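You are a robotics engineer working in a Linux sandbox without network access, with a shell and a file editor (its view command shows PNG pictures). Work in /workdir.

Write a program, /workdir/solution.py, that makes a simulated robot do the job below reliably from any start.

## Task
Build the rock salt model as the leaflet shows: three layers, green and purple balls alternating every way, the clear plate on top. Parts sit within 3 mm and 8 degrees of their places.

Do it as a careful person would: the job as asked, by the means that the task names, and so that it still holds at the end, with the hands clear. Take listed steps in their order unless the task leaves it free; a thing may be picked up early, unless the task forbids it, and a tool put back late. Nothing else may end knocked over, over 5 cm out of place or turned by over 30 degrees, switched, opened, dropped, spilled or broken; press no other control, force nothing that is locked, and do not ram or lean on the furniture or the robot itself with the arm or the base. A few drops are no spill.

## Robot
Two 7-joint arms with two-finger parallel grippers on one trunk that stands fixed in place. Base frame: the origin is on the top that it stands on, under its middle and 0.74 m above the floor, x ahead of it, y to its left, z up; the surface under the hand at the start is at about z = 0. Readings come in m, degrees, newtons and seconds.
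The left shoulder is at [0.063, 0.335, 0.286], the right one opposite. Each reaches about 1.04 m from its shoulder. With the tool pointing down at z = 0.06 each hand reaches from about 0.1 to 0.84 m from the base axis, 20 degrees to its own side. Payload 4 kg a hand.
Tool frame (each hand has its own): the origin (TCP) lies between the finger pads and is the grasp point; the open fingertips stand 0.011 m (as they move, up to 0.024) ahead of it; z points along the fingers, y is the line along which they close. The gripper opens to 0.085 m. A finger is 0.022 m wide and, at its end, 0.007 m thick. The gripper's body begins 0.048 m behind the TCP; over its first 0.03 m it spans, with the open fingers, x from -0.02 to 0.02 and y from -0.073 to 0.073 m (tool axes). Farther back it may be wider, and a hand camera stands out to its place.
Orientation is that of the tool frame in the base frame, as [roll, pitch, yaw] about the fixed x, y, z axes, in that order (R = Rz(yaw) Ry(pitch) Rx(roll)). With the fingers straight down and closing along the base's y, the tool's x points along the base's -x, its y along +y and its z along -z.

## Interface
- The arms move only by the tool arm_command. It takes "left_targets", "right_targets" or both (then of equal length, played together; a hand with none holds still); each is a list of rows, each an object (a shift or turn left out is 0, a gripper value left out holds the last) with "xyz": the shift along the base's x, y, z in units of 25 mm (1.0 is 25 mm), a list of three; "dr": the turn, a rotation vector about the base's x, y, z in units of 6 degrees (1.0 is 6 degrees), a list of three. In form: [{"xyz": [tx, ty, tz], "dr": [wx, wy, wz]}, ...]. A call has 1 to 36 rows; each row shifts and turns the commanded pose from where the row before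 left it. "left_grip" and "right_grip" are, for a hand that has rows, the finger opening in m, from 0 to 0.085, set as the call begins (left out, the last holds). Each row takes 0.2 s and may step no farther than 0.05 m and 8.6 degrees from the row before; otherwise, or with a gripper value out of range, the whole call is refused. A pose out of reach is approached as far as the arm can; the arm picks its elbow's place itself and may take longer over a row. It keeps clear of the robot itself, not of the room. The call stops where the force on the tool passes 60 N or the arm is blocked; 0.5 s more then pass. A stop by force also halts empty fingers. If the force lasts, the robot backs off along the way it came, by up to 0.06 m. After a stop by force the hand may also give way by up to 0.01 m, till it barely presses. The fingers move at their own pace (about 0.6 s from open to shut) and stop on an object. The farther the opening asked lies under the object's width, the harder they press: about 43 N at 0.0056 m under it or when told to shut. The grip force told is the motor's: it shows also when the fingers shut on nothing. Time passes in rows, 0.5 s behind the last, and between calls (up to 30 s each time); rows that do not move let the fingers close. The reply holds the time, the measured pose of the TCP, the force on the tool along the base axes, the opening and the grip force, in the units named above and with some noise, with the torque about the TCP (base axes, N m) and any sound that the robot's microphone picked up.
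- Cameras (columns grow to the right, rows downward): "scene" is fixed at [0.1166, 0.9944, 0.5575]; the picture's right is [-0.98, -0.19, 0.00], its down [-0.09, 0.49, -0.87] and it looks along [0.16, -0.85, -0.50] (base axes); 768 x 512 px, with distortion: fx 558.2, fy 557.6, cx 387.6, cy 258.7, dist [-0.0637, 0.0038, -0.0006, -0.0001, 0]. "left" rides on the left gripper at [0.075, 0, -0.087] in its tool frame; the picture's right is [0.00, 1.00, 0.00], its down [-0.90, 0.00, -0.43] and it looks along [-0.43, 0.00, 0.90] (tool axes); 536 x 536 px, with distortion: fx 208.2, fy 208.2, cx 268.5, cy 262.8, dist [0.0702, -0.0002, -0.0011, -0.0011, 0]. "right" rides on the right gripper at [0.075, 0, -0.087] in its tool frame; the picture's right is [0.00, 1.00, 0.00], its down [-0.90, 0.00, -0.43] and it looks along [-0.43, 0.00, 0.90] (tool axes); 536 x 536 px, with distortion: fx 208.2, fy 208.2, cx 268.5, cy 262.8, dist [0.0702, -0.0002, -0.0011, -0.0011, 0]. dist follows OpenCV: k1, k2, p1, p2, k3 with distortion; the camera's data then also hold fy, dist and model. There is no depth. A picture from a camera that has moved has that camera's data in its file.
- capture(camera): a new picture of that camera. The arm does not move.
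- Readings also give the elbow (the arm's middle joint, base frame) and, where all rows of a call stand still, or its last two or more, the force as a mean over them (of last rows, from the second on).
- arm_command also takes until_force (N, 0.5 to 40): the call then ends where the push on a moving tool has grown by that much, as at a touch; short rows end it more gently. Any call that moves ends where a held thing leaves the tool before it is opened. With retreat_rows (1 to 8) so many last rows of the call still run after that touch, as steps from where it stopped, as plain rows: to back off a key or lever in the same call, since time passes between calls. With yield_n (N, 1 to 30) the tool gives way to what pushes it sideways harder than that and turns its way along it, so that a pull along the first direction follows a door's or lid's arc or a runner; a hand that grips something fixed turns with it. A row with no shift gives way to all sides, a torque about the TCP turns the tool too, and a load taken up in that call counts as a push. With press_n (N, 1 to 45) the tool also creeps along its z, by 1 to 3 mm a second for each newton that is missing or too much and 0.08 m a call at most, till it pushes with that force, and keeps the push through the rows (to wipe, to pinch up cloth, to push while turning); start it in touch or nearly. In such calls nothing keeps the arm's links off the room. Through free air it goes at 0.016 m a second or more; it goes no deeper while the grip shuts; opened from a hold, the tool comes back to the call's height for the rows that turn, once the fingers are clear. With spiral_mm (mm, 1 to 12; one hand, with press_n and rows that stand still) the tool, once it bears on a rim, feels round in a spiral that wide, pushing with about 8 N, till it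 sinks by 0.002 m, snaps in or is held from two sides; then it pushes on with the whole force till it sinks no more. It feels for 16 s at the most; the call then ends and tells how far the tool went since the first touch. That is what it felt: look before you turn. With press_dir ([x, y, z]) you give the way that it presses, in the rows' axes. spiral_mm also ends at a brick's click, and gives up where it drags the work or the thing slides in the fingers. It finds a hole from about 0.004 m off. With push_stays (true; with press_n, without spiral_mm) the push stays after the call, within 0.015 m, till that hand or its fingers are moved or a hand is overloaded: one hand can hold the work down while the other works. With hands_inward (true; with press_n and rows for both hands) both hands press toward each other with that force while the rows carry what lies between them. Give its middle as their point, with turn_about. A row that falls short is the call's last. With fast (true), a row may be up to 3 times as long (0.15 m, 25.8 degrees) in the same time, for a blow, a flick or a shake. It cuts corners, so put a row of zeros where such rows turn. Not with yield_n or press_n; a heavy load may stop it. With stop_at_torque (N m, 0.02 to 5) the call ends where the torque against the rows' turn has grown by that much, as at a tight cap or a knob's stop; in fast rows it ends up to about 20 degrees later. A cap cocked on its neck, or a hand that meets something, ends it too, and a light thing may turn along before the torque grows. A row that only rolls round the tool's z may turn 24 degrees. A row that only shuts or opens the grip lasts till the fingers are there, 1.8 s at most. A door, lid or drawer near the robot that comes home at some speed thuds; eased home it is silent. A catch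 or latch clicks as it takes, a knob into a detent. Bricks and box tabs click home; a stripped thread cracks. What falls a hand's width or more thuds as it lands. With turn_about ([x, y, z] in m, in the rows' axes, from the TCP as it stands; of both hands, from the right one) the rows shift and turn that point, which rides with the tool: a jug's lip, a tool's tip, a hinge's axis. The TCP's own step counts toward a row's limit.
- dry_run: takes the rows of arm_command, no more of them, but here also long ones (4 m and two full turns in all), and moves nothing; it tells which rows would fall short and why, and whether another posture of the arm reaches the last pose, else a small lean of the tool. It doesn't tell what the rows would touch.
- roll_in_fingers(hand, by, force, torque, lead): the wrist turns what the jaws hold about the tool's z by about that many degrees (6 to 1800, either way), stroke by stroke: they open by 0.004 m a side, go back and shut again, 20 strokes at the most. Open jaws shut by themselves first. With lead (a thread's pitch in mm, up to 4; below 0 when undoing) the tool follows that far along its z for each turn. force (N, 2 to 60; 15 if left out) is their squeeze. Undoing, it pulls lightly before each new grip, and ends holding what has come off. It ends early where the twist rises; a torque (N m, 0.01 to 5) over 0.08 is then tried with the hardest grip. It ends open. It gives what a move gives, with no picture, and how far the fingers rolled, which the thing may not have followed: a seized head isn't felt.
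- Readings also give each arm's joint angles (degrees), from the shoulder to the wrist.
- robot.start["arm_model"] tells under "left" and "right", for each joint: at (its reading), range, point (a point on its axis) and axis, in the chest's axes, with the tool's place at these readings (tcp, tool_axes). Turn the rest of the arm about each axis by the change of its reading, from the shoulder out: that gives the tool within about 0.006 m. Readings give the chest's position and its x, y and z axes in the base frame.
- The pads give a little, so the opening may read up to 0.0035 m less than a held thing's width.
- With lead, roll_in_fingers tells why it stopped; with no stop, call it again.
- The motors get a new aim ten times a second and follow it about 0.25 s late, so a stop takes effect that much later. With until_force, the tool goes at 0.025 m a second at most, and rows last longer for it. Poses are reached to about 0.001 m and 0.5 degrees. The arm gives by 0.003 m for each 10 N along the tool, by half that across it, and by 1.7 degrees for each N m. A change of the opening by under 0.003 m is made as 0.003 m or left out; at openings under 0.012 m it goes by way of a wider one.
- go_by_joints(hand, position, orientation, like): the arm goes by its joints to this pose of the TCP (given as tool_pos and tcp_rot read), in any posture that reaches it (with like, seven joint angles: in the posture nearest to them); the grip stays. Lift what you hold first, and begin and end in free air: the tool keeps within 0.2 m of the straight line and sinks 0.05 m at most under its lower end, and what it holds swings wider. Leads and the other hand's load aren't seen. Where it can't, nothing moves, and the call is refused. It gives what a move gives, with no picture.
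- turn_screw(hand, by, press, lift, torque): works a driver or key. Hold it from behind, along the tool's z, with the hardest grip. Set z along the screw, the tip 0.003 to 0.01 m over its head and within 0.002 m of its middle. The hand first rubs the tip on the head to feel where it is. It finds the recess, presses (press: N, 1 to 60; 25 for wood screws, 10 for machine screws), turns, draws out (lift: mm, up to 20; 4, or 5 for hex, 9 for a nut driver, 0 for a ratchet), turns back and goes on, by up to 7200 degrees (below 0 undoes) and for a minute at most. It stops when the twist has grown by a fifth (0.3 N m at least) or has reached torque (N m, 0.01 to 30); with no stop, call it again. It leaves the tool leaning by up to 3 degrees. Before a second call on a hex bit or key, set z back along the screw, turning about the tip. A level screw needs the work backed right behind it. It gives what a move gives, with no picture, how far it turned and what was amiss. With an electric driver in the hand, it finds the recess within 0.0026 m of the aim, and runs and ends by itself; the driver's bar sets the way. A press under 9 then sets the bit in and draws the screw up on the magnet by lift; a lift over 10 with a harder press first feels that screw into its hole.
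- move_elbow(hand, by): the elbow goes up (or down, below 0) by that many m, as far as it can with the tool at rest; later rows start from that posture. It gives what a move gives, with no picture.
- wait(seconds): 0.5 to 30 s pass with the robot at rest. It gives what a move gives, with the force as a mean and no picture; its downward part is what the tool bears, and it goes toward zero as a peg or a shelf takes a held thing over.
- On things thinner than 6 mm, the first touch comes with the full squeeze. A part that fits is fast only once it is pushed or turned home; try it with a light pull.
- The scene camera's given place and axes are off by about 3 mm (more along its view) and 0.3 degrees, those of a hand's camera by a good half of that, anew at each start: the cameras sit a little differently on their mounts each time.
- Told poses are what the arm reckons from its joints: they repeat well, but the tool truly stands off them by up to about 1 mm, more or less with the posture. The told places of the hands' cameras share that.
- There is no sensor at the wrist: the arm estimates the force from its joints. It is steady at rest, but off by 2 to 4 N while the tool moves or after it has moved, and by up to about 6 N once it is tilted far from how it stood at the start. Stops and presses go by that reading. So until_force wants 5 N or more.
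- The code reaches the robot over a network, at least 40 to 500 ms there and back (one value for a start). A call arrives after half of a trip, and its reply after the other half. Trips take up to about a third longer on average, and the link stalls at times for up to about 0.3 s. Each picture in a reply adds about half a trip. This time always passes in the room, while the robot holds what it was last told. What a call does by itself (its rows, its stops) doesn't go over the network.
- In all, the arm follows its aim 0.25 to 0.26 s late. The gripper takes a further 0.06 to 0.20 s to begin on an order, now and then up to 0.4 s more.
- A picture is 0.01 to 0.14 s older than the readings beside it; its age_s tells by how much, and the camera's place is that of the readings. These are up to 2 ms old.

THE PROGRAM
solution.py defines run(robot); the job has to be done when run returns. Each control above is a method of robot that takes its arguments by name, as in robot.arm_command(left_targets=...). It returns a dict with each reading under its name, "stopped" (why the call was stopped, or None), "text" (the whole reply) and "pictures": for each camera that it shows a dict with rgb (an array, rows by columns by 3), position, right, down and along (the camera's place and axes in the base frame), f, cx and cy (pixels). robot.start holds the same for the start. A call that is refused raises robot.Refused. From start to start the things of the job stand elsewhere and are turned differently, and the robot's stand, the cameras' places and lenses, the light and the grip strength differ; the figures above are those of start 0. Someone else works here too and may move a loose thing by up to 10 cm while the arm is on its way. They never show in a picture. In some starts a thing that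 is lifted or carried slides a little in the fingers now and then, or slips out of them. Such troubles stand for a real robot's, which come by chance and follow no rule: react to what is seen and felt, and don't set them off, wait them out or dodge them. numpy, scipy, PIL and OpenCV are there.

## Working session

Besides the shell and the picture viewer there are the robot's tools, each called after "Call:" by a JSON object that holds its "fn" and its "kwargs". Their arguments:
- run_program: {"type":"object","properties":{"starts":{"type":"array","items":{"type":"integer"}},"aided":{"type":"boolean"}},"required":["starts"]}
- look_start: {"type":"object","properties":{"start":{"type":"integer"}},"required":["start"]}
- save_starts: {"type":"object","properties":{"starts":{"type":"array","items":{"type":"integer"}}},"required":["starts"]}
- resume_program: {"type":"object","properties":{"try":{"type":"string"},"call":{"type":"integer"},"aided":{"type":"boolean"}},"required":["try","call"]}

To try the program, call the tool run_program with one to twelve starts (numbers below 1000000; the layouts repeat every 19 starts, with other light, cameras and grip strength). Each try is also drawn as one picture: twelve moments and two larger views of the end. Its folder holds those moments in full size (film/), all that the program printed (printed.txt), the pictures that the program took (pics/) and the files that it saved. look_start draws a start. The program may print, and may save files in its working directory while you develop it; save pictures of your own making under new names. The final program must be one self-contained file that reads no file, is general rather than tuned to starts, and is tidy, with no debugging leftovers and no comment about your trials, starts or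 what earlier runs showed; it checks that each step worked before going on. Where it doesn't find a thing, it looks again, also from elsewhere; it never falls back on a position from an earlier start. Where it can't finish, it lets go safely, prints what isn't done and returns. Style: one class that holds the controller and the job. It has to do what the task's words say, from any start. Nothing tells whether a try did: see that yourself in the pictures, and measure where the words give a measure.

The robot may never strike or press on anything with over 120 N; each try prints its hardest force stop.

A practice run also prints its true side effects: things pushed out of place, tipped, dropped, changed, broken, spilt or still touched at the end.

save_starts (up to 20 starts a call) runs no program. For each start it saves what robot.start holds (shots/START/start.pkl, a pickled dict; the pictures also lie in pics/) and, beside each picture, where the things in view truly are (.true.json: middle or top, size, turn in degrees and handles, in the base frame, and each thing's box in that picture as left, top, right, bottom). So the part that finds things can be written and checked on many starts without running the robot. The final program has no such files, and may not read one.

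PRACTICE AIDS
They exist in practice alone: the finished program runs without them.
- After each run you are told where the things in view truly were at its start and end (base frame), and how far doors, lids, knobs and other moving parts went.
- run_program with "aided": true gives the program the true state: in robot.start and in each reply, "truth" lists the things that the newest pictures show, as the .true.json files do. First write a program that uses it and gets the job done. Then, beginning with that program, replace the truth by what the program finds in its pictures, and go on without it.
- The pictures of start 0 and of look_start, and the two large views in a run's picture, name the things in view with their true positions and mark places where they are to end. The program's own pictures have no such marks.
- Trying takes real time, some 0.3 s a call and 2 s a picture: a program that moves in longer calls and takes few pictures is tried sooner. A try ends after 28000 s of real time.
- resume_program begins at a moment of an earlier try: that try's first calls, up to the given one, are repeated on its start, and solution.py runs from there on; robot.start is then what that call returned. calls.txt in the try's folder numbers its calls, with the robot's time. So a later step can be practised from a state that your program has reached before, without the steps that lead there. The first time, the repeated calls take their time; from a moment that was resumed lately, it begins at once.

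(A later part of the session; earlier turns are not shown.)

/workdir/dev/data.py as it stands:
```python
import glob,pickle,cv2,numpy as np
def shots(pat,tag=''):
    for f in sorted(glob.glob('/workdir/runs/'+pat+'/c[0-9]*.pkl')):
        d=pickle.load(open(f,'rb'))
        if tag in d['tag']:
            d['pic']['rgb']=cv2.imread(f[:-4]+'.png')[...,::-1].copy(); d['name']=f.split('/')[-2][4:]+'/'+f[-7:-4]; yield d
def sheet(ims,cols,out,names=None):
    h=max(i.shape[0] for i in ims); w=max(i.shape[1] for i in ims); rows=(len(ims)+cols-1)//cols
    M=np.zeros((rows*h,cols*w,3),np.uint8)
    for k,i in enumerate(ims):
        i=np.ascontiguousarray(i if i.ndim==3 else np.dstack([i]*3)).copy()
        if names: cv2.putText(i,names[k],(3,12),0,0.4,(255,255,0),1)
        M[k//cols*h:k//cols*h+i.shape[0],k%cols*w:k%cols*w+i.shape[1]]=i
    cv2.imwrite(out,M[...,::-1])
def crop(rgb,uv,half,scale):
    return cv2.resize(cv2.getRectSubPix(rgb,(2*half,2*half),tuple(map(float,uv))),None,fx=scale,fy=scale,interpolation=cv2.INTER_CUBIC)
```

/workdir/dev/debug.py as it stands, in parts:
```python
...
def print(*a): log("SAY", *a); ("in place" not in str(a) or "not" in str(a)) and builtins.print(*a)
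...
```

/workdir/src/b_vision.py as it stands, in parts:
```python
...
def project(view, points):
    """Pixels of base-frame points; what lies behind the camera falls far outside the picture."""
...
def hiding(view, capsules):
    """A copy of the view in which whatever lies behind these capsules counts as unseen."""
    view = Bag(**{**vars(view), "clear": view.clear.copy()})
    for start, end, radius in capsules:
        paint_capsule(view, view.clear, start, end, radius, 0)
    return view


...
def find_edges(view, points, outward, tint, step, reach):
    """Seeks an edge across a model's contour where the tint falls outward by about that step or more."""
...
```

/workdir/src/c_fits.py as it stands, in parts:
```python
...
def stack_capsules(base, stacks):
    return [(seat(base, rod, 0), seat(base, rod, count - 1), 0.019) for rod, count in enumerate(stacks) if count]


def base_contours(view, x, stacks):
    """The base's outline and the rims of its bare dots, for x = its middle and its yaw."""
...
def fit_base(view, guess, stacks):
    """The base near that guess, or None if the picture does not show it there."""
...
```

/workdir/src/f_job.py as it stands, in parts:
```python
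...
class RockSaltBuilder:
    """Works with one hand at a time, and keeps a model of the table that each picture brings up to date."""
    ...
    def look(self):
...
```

```bash
cd /workdir; ls -l --time-style=full-iso runs/007_start3/c001.png runs/007_start3/c102.png solution.py| cut -c30-; sed -n '125,138p;232,293p' runs/007_start2/log.txt | cut -c1-250 | sed 's/J \[.*de [0-9.]*//'; grep ^held runs/007_start3/log.txt | cut -c1-150
```

```text
21 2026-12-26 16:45:59.286613519 +0000 runs/007_start3/c001.png
23 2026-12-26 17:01:59.410648611 +0000 runs/007_start3/c102.png
68 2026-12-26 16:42:46.446083779 +0000 solution.py
PICK {part={kind=green centre=[0.4656 0.1697 0.0220] ax=[0. 0. 1.]} hand=left pose=[0.4656 0.1697 0.0340 60.0 0.0000 0.0000] cost=0.097} [0 1 0 1]
  #78 t171 l m 3 [0.4656 0.1697 0.2300 60.0 0.0000 0.0000] err [-0.4  0.1 -0.5] [ 0.3 -0.2 -0.1] F [-1.6, 0.2, 0.6] w 0.043  
  #79 pic 26
base True {centre=[0.4488 -0.0059 0.0000] yaw=100.499}
measure False {kind=plate centre=[0.3896 0.0017 0.0200] ax=[0. 0. 1.]} true-est [  10.4 -338.7   -6. ] tilt 0
measure False {kind=plate centre=[0.3916 0.0477 0.0200] ax=[0. 0. 1.]} true-est [   8.4 -384.7   -6. ] tilt 0
measure True {kind=green centre=[0.4653 0.1703 0.0220] ax=[0. 0. 1.]} true-est [-0.3  0.7  0. ] tilt 0
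  #80 t174 l m 4 [0.4653 0.1703 0.0990 60.0 0.0000 0.0000] err [ 0.4 -0.1  0.2] [-0.3 -0.1  0.2] F [-1.7, -0.4, -0.1] w 0.043  
  #81 pic 27
measure False {kind=green centre=[0.4653 0.1703 0.0220] ax=[0. 0. 1.]} true-est [-66.3 -52.3   0. ] tilt 0
  #82 t175 l m 4 [0.4659 0.1702 0.1392 59.7 -0.1000 0.2000] err [0.4 0.1 0.6] [ 0.   0.  -0.1] F [-2.6, -1.1, -0.7] w 0.043  
  #83 t176 l m 3 [0.4663 0.1703 0.2300 59.7 -0.1000 0.1000] err [-0.8 -0.1 -0.1] [ 0.   0.  -0.1] F [-1.9, 0.1, 0.1] w 0.043  
GIVE WAY
PICK {part={kind=green centre=[0.4003 0.1159 0.0220] ax=[0. 0. 1.]} hand=left pose=[0.4003 0.1159 0.0340 60.0 0.0000 0.0000] cost=0.126} [0 1 0 1]
  #142 t266 l m 3 [0.2302 -0.2496 0.0539 -29.9 0.2000 0.0000] err [0.  0.1 0. ] [0. 0. 0.] F [-1.1, 0.0, -0.6] w 0.0308  
  #143 t268 l m 6 [0.2302 -0.2495 0.2300 -29.9 0.2000 0.0000] err [ 0.3  0.7 -0.4] [0. 0. 0.] F [-0.3, -0.1, -0.4] w 0.0308  
plan_install {kind=green rod=1 turn=135 pose=[0.4311 -0.0281 0.1240 -124.2 0.2000 0.0000]}
  #144 t272 l m 14 [0.4311 -0.0281 0.2149 -124.2 0.2000 0.0000] err [-0.9 -0.1  0.6] [-0.1 -0.2  0.3] F [-1.9, -0.6, -1.5] w 0.0308  
  #145 pic 43
held {kind=green centre=[-0.0006 -0.0001 0.0121] ax=[-0.06  0.01 -1.  ]} true-est [-0.7 -0.2  0.6] tilt 1
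base True {centre=[0.4502 -0.0040 0.0000] yaw=101.269}
  #146 t273 l m 1 [0.4322 -0.0309 0.2150 -123.7 -3.4 -0.3723] err [ 0.2  0.3 -0.3] [ 0.1  0.2 -0.2] F [-1.4, 0.5, -0.9] w 0.0308  
  #147 t274 l m 1 [0.4322 -0.0309 0.2150 -123.7 -3.4 -0.3723] err [-0.3 -0.6  0.9] [0.1 0.1 0.3] F [-1.1, 0.0, 0.0] w 0.0308  
  #148 t275 l m 1 [0.4322 -0.0309 0.2150 -123.7 -3.4 -0.3723] err [ 0.   0.5 -0.3] [-0.4  0.2 -0.2] F [-1.2, 0.5, 1.0] w 0.0308  
  #149 t280 l c 23 [0.4322 -0.0309 0.1239 -123.7 -3.4 -0.3723] err [-1.7  0.5 25.4] [-0.  -0.2 -0.1] F [-3.4, 0.3, -0.5] w 0.0308  FAIL stopped in row 18 (left hand): the force on the tool changed by as much as 
  #150 t282 l c 9 [0.4305 -0.0304 0.1239 -123.7 -3.4 -0.3723] err [0.3 0.2 1.3] [-0.1  0.3 -0.1] F [-4.5, 2.1, 1.6] w 0.0308  
  #151 pic 44
thread [0. 0. 0.]
  #152 t284 l m 1 [0.4308 -0.0302 0.1252 -123.9 -3.1 -0.4993] err [-0.1  0.  -0.3] [0.1 0.  0.2] F [-0.6, 0.7, 1.0] w 0.0437  
  #153 t286 l m 3 [0.4307 -0.0302 0.1549 -123.8 -3.1 -0.2996] err [ 1.  -0.4  0.9] [0. 0. 0.] F [-1.4, 0.5, -0.2] w 0.0437  
  #154 t287 l m 3 [0.4307 -0.0302 0.2300 -123.8 -3.1 -0.2996] err [ 0.5  0.2 -0.6] [-0.   0.1 -0. ] F [-0.5, 0.2, 0.1] w 0.043  
  #155 t288 l m 2 [0.4029 -0.0718 0.2300 -123.8 -3.1 -0.2996] err [ 0.3 -0.3 -0.1] [ 0.  -0.4 -0.1] F [-1.2, 1.1, -0.1] w 0.0851  
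  #156 pic 45
shows_more 0.71
SAY green: in place
PICK {part={kind=green centre=[0.4341 -0.2113 0.0220] ax=[0. 0. 1.]} hand=left pose=[0.4341 -0.2113 0.0340 225.0 0.0000 0.0000] cost=0.155} [1 2 1 1]
  #157 t291 l m 4 [0.4341 -0.2113 0.2300 -135.0 0.0000 0.0000] err [-0.4 -0.4 -0.3] [0.3 0.1 0.2] F [-0.8, 0.6, 1.0] w 0.0437  
  #158 pic 46
base True {centre=[0.4521 -0.0033 0.0000] yaw=102.965}
measure False {kind=purple centre=[0.4201 -0.0313 0.0220] ax=[0. 0. 1.]} true-est [ 9.9  1.3 20. ] tilt 0
measure True {kind=green centre=[0.4340 -0.2103 0.0220] ax=[0. 0. 1.]} true-est [-1.   0.3  0. ] tilt 0
  #159 t294 l m 4 [0.4340 -0.2103 0.1025 -135.0 0.0000 0.0000] err [0.2 0.6 0.1] [-0.1  0.1  0.1] F [-1.1, 0.2, 0.2] w 0.0437  
  #160 pic 47
measure True {kind=green centre=[0.4339 -0.2100 0.0220] ax=[0. 0. 1.]} true-est [-0.9  0.   0. ] tilt 0
  #161 t295 l m 1 [0.4339 -0.2100 0.1025 -135.0 0.0000 0.0000] err [0.4 0.3 0.3] [-0.1  0.1  0.1] F [-1.1, 0.2, 0.3] w 0.0437  
  #162 t299 l c 14 [0.4339 -0.2100 0.0375 -135.0 0.0000 0.0000] err [-0.   0.  -1.4] [-0.1 -0.   0.1] F [-1.0, -0.1, 0.5] w 0.0437  
  #163 pic 48
measure True {kind=green centre=[0.4341 -0.2100 0.0220] ax=[0. 0. 1.]} true-est [-1.1 -0.   0. ] tilt 0
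  #164 t300 l m 1 [0.4341 -0.2100 0.0375 -135.0 0.0000 0.0000] err [ 0.5 -0.3  0.5] [ 0.1 -0.2 -0.4] F [-1.1, -0.3, 1.0] w 0.0437  
  #165 t301 l m 1 [0.4341 -0.2100 0.0375 -135.0 0.0000 0.0000] err [-0.7 -0.   0.3] [ 0.1 -0.   0.3] F [-1.7, -0.8, 0.9] w 0.0437  
  #166 t302 l m 1 [0.4341 -0.2100 0.0375 -135.0 0.0000 0.0000] err [ 0.1  0.5 -0.3] [ 0.1  0.2 -0.1] F [-1.2, -1.4, -0.7] w 0.0437  
  #167 t304 l m 1 [0.4342 -0.2095 0.0372 -134.9 0.2000 -0.1000] err [0.  0.  0.1] [0. 0. 0.] F [-1.3, -1.5, -0.5] w 0.0308  
hold {kind=green centre=[0.0004 -0.0003 0.0153] ax=[ 0.  0. -1.]}
  #168 t306 l m 3 [0.4342 -0.2095 0.0573 -134.9 0.2000 -0.1000] err [ 0.1 -0.1  1. ] [0. 0. 0.] F [-0.5, 1.0, 0.8] w 0.0308  
  #169 t307 l m 5 [0.4343 -0.2096 0.2300 -134.9 0.2000 -0.1000] err [-0.7 -0.2 -0.3] [-0.   0.1 -0.1] F [-1.6, 0.3, 0.5] w 0.0308  
plan_install {kind=green rod=3 turn=315 pose=[0.4684 0.0227 0.1240 58.0 0.2000 -0.1000]}
  #170 t314 l m 28 [0.4684 0.0227 0.2183 58.0 0.2000 -0.1000] err [-0.3 -0.2  0.1] [-0.2 -0.  -0. ] F [-0.8, 0.4, -0.3] w 0.0308  
  #171 pic 49
held {kind=green centre=[-0.0009 0.0003 0.0158] ax=[ 0.  0. -1.]} true-est [0.  1.4 0.4] tilt 0
base True {centre=[0.4527 -0.0037 0.0000] yaw=100.589}
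  #172 t316 l m 1 [0.4705 0.0229 0.2188 55.6 0.2000 -0.1000] err [-0.2  0.  -1. ] [ 0.2 -0.  -0. ] F [-1.8, 0.3, 0.3] w 0.0308  
  #173 t316 l m 1 [0.4705 0.0229 0.2188 55.6 0.2000 -0.1000] err [-0.4 -0.1  0.5] [-0.3 -0.   0. ] F [-1.1, -0.3, -1.0] w 0.0308  
  #174 t318 l m 1 [0.4705 0.0229 0.2188 55.6 0.2000 -0.1000] err [ 0.4 -0.2 -0.9] [ 0.2 -0.  -0. ] F [-1.5, 1.1, 2.1] w 0.0308  
  #175 t320 l c 24 [0.4705 0.0229 0.1240 55.6 0.2000 -0.1000] err [ 0.1 -0.2 79.5] [ 0.2 -0.  -0. ] F [-2.2, 0.4, 0.7] w 0.0308  FAIL stopped in row 7 (left hand): the force on the tool changed by as much as was
  #176 t321 l m 2 [0.4706 0.0227 0.2179 55.8 0.2000 -0.1000] err [-0.3  0.  -0.3] [0. 0. 0.] F [-0.3, -0.6, 0.3] w 0.0308  
MISS [0. 0. 0.]
  #177 t322 l m 1 [0.4705 0.0229 0.2188 55.6 0.2000 -0.1000] err [ 0.  -0.1 -0.3] [-0.3 -0.   0. ] F [-2.1, 0.2, -0.1] w 0.0308  
  #178 pic 50
held {kind=green centre=[-0.0009 0.0003 0.0159] ax=[ 0.  0. -1.]} true-est [-0.3  1.1  0.4] tilt 0
base True {centre=[0.4527 -0.0037 0.0000] yaw=100.530}
  #179 t323 l m 1 [0.4706 0.0229 0.2189 55.5 0.2000 -0.1000] err [0.1 1.  0.6] [ 0.3 -0.  -0. ] F [-1.2, -0.9, 0.2] w 0.0308  
  #180 t324 l m 1 [0.4706 0.0229 0.2189 55.5 0.2000 -0.1000] err [ 0.4 -0.5 -0.8] [-0.2 -0.   0. ] F [-2.1, 0.5, 0.4] w 0.0308  
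  #181 t325 l m 1 [0.4706 0.0229 0.2189 55.5 0.2000 -0.1000] err [ 0.8 -0.4  0.9] [ 0.3 -0.  -0. ] F [-2.2, 0.0, -0.7] w 0.0308  
  #182 t327 l c 24 [0.4706 0.0229 0.1240 55.5 0.2000 -0.1000] err [-0.1  0.1 79.6] [ 0.3 -0.  -0. ] F [-0.7, 0.4, 2.0] w 0.0308  FAIL stopped in row 6 (left hand): the force on the tool changed by as much as was
  #183 t328 l m 2 [0.4705 0.0230 0.2198 55.8 0.2000 -0.1000] err [-0.3  0.   0. ] [0. 0. 0.] F [-0.8, -0.5, -0.8] w 0.0308  
MISS [0. 0. 0.]
held {kind=green centre=[0.0011 -0.0010 0.0133] ax=[ 0. -0. -1.]} true-est [1.9 0.6 1.7] tilt 0
held {kind=green centre=[-0.0004 -0.0013 0.0168] ax=[-0.  0. -1.]} true-est [1.7 0.3 1.3] tilt 0
held {kind=purple centre=[-0.0028 -0.0007 0.0123] ax=[ 0.   -0.01 -1.  ]} true-est [ 1.  -2.2  1. ] tilt 0
held {kind=purple centre=[0.0010 -0.0017 0.0124] ax=[ 0.    0.09 -1.  ]} true-est [0.7 1.9 1.1] tilt 0
held {kind=purple centre=[0.0004 0.0003 0.0142] ax=[-0.04 -0.01 -1.  ]} true-est [-1.8  1.   2.6] tilt 5
held {kind=purple centre=[-0.0001 0.0009 0.0140] ax=[-0.04 -0.01 -1.  ]} true-est [-2.3  1.9  2.8] tilt 2
held {kind=green centre=[-0.0024 -0.0007 0.0121] ax=[ 0. -0. -1.]} true-est [ 0.7 -1.3 -0.1] tilt 1
held {kind=green centre=[-0.0008 0.0003 0.0123] ax=[ 0.01  0.   -1.  ]} true-est [ 1.3 -0.7  0.3] tilt 1
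held {kind=purple centre=[-0.0003 -0.0001 0.0134] ax=[ 0.  0. -1.]} true-est [-0.9 -1.2  1.2] tilt 0
held {kind=purple centre=[-0.0018 -0.0011 0.0122] ax=[ 0. -0. -1.]} true-est [ 2.2 -0.6  0.8] tilt 0
held {kind=green centre=[0.0015 0.0001 0.0128] ax=[-0. -0. -1.]} true-est [ 0.6 -0.5  0.5] tilt 0
held {kind=purple centre=[-0.0014 0.0000 0.0134] ax=[ 0. -0. -1.]} true-est [ 1.  -1.   0.5] tilt 0
held {kind=purple centre=[0.0004 -0.0009 0.0185] ax=[-0.34  0.   -0.94]} true-est [ 1.1 -0.1 -0.6] tilt 0
held {kind=purple centre=[0.0007 -0.0001 0.0126] ax=[-0.    0.01 -1.  ]} true-est [-0.5 -0.5  0.4] tilt 0
held {kind=purple centre=[0.0004 0.0001 0.0128] ax=[-0.    0.01 -1.  ]} true-est [ 0.  -0.9  1.6] tilt 0
held {kind=green centre=[-0.0005 0.0010 0.0184] ax=[ 0.9   0.03 -0.43]} true-est [1.1 1.2 2.5] tilt 176
held {kind=green centre=[-0.0005 -0.0006 0.0135] ax=[ 0.01  0.01 -1.  ]} true-est [1.8 0.6 1.8] tilt 180
held {kind=green centre=[-0.0009 -0.0012 0.0143] ax=[ 0.01  0.01 -1.  ]} true-est [2.5 0.4 2. ] tilt 180
held {kind=plate centre=[0.0050 0.0011 0.0337] ax=[-0.17 -0.01 -0.99]} true-est [-0.4  0.  12.7] tilt 0
```

```bash
cd /workdir
rm runs/007_start2/c[1-9][0-9][0-9]*.p* ; rm -rf runs/007_start2/pics
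cat > dev/ld.py <<'E'
import sys,time,glob,pickle; sys.path.insert(0,'/workdir/dev')
from data import *
exec(''.join(open(f).read() for f in sorted(glob.glob('/workdir/src/[a-z]_*.py'))))
np.set_printoptions(precision=2,suppress=True,linewidth=200)
_st={}
def load(run,n):
    f=glob.glob('/workdir/runs/%s/c%03d.pkl'%(run,n))[0]; d=pickle.load(open(f,'rb')); d['pic']['rgb']=cv2.imread(f[:-4]+'.png')[...,::-1].copy()
    k=int(f.split('/')[-2].split('start')[1])%19
    if k not in _st: _st[k]=pickle.load(open('/workdir/shots/%d/start.pkl'%k,'rb'))
    b=RockSaltBuilder(Bag(start=_st[k],capture=lambda camera:{'pictures':{camera:d['pic']}})); b.state=d['state']; vars(b).update(d['world'])
    v=b.look(); v.d=d; v.rgb=d['pic']['rgb']; return b,v
def frames(run,tag=''):
    for f in sorted(glob.glob('/workdir/runs/%s/c[0-9]*.pkl'%run)):
        if tag in pickle.load(open(f,'rb'))['tag']: yield f.split('/')[-2],int(f.split('/')[-1][1:-4])
def true(v,name,near=None):
    T=[t for t in v.d['truth'] or [] if name in t['name']]
    return min(T,key=lambda t:0 if near is None else np.linalg.norm(t['centre']-near)) if T else None
def overlay(v,point,H,S,parts=(),reach=2,gain=1.0,pts=None):
    uv=project(v,point); im=crop(np.clip(v.rgb*gain,0,255).astype(np.uint8),uv,H,S); P=lambda q:tuple(np.round((q-uv+H)*S-.5).astype(int))
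    for p in parts:
        e=find_edges(*p,reach)
        for q,qq,ok,ex in zip(project(p[0],p[1]),e.pixels,e.found,e.exposed):
            if q[0]<-5e3: continue
            cv2.circle(im,P(q),1,(255,0,0) if ex else (0,0,255),-1)
            if ok: cv2.circle(im,P(qq),1,(255,255,0),-1)
    if pts is not None:
        for q in project(v,pts): cv2.circle(im,P(q),1,(0,255,255),-1)
    return im
E
cat > dev/t2.py <<'E'
exec(open('/workdir/dev/ld.py').read())
ims=[]
for n in (40,43,44,46,49,50):
    b,v=load('007_start2',n); t=true(v,'lattice'); base=fit_base(v,b.base,b.stacks); print(n,t['centre'],b.base.centre*1000,base.centre*1000,base.yaw)
    ims.append(overlay(v,base.centre,85,3,base_contours(hiding(v,stack_capsules(base,b.stacks)),[*base.centre[:2],base.yaw],b.stacks),gain=1.4))
sheet(ims,3,'/workdir/dev/a.png')
E
python dev/t2.py
```

```text
40 [0.447, -0.004, 0.083] [448.02  -4.53   0.  ] [448.61  -2.33   0.  ] 100.7511333399883
43 [0.447, -0.004, 0.083] [448.61  -2.33   0.  ] [450.24  -4.03   0.  ] 101.26909721425197
44 [0.447, -0.004, 0.083] [450.24  -4.03   0.  ] [450.89  -2.74   0.  ] 101.0453933497038
46 [0.447, -0.004, 0.083] [450.89  -2.74   0.  ] [452.14  -3.32   0.  ] 102.96463769410101
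49 [0.447, -0.004, 0.083] [452.14  -3.32   0.  ] [452.72  -3.66   0.  ] 100.58899452470574
50 [0.447, -0.004, 0.083] [452.72  -3.66   0.  ] [452.72  -3.66   0.  ] 100.52995712798145
```

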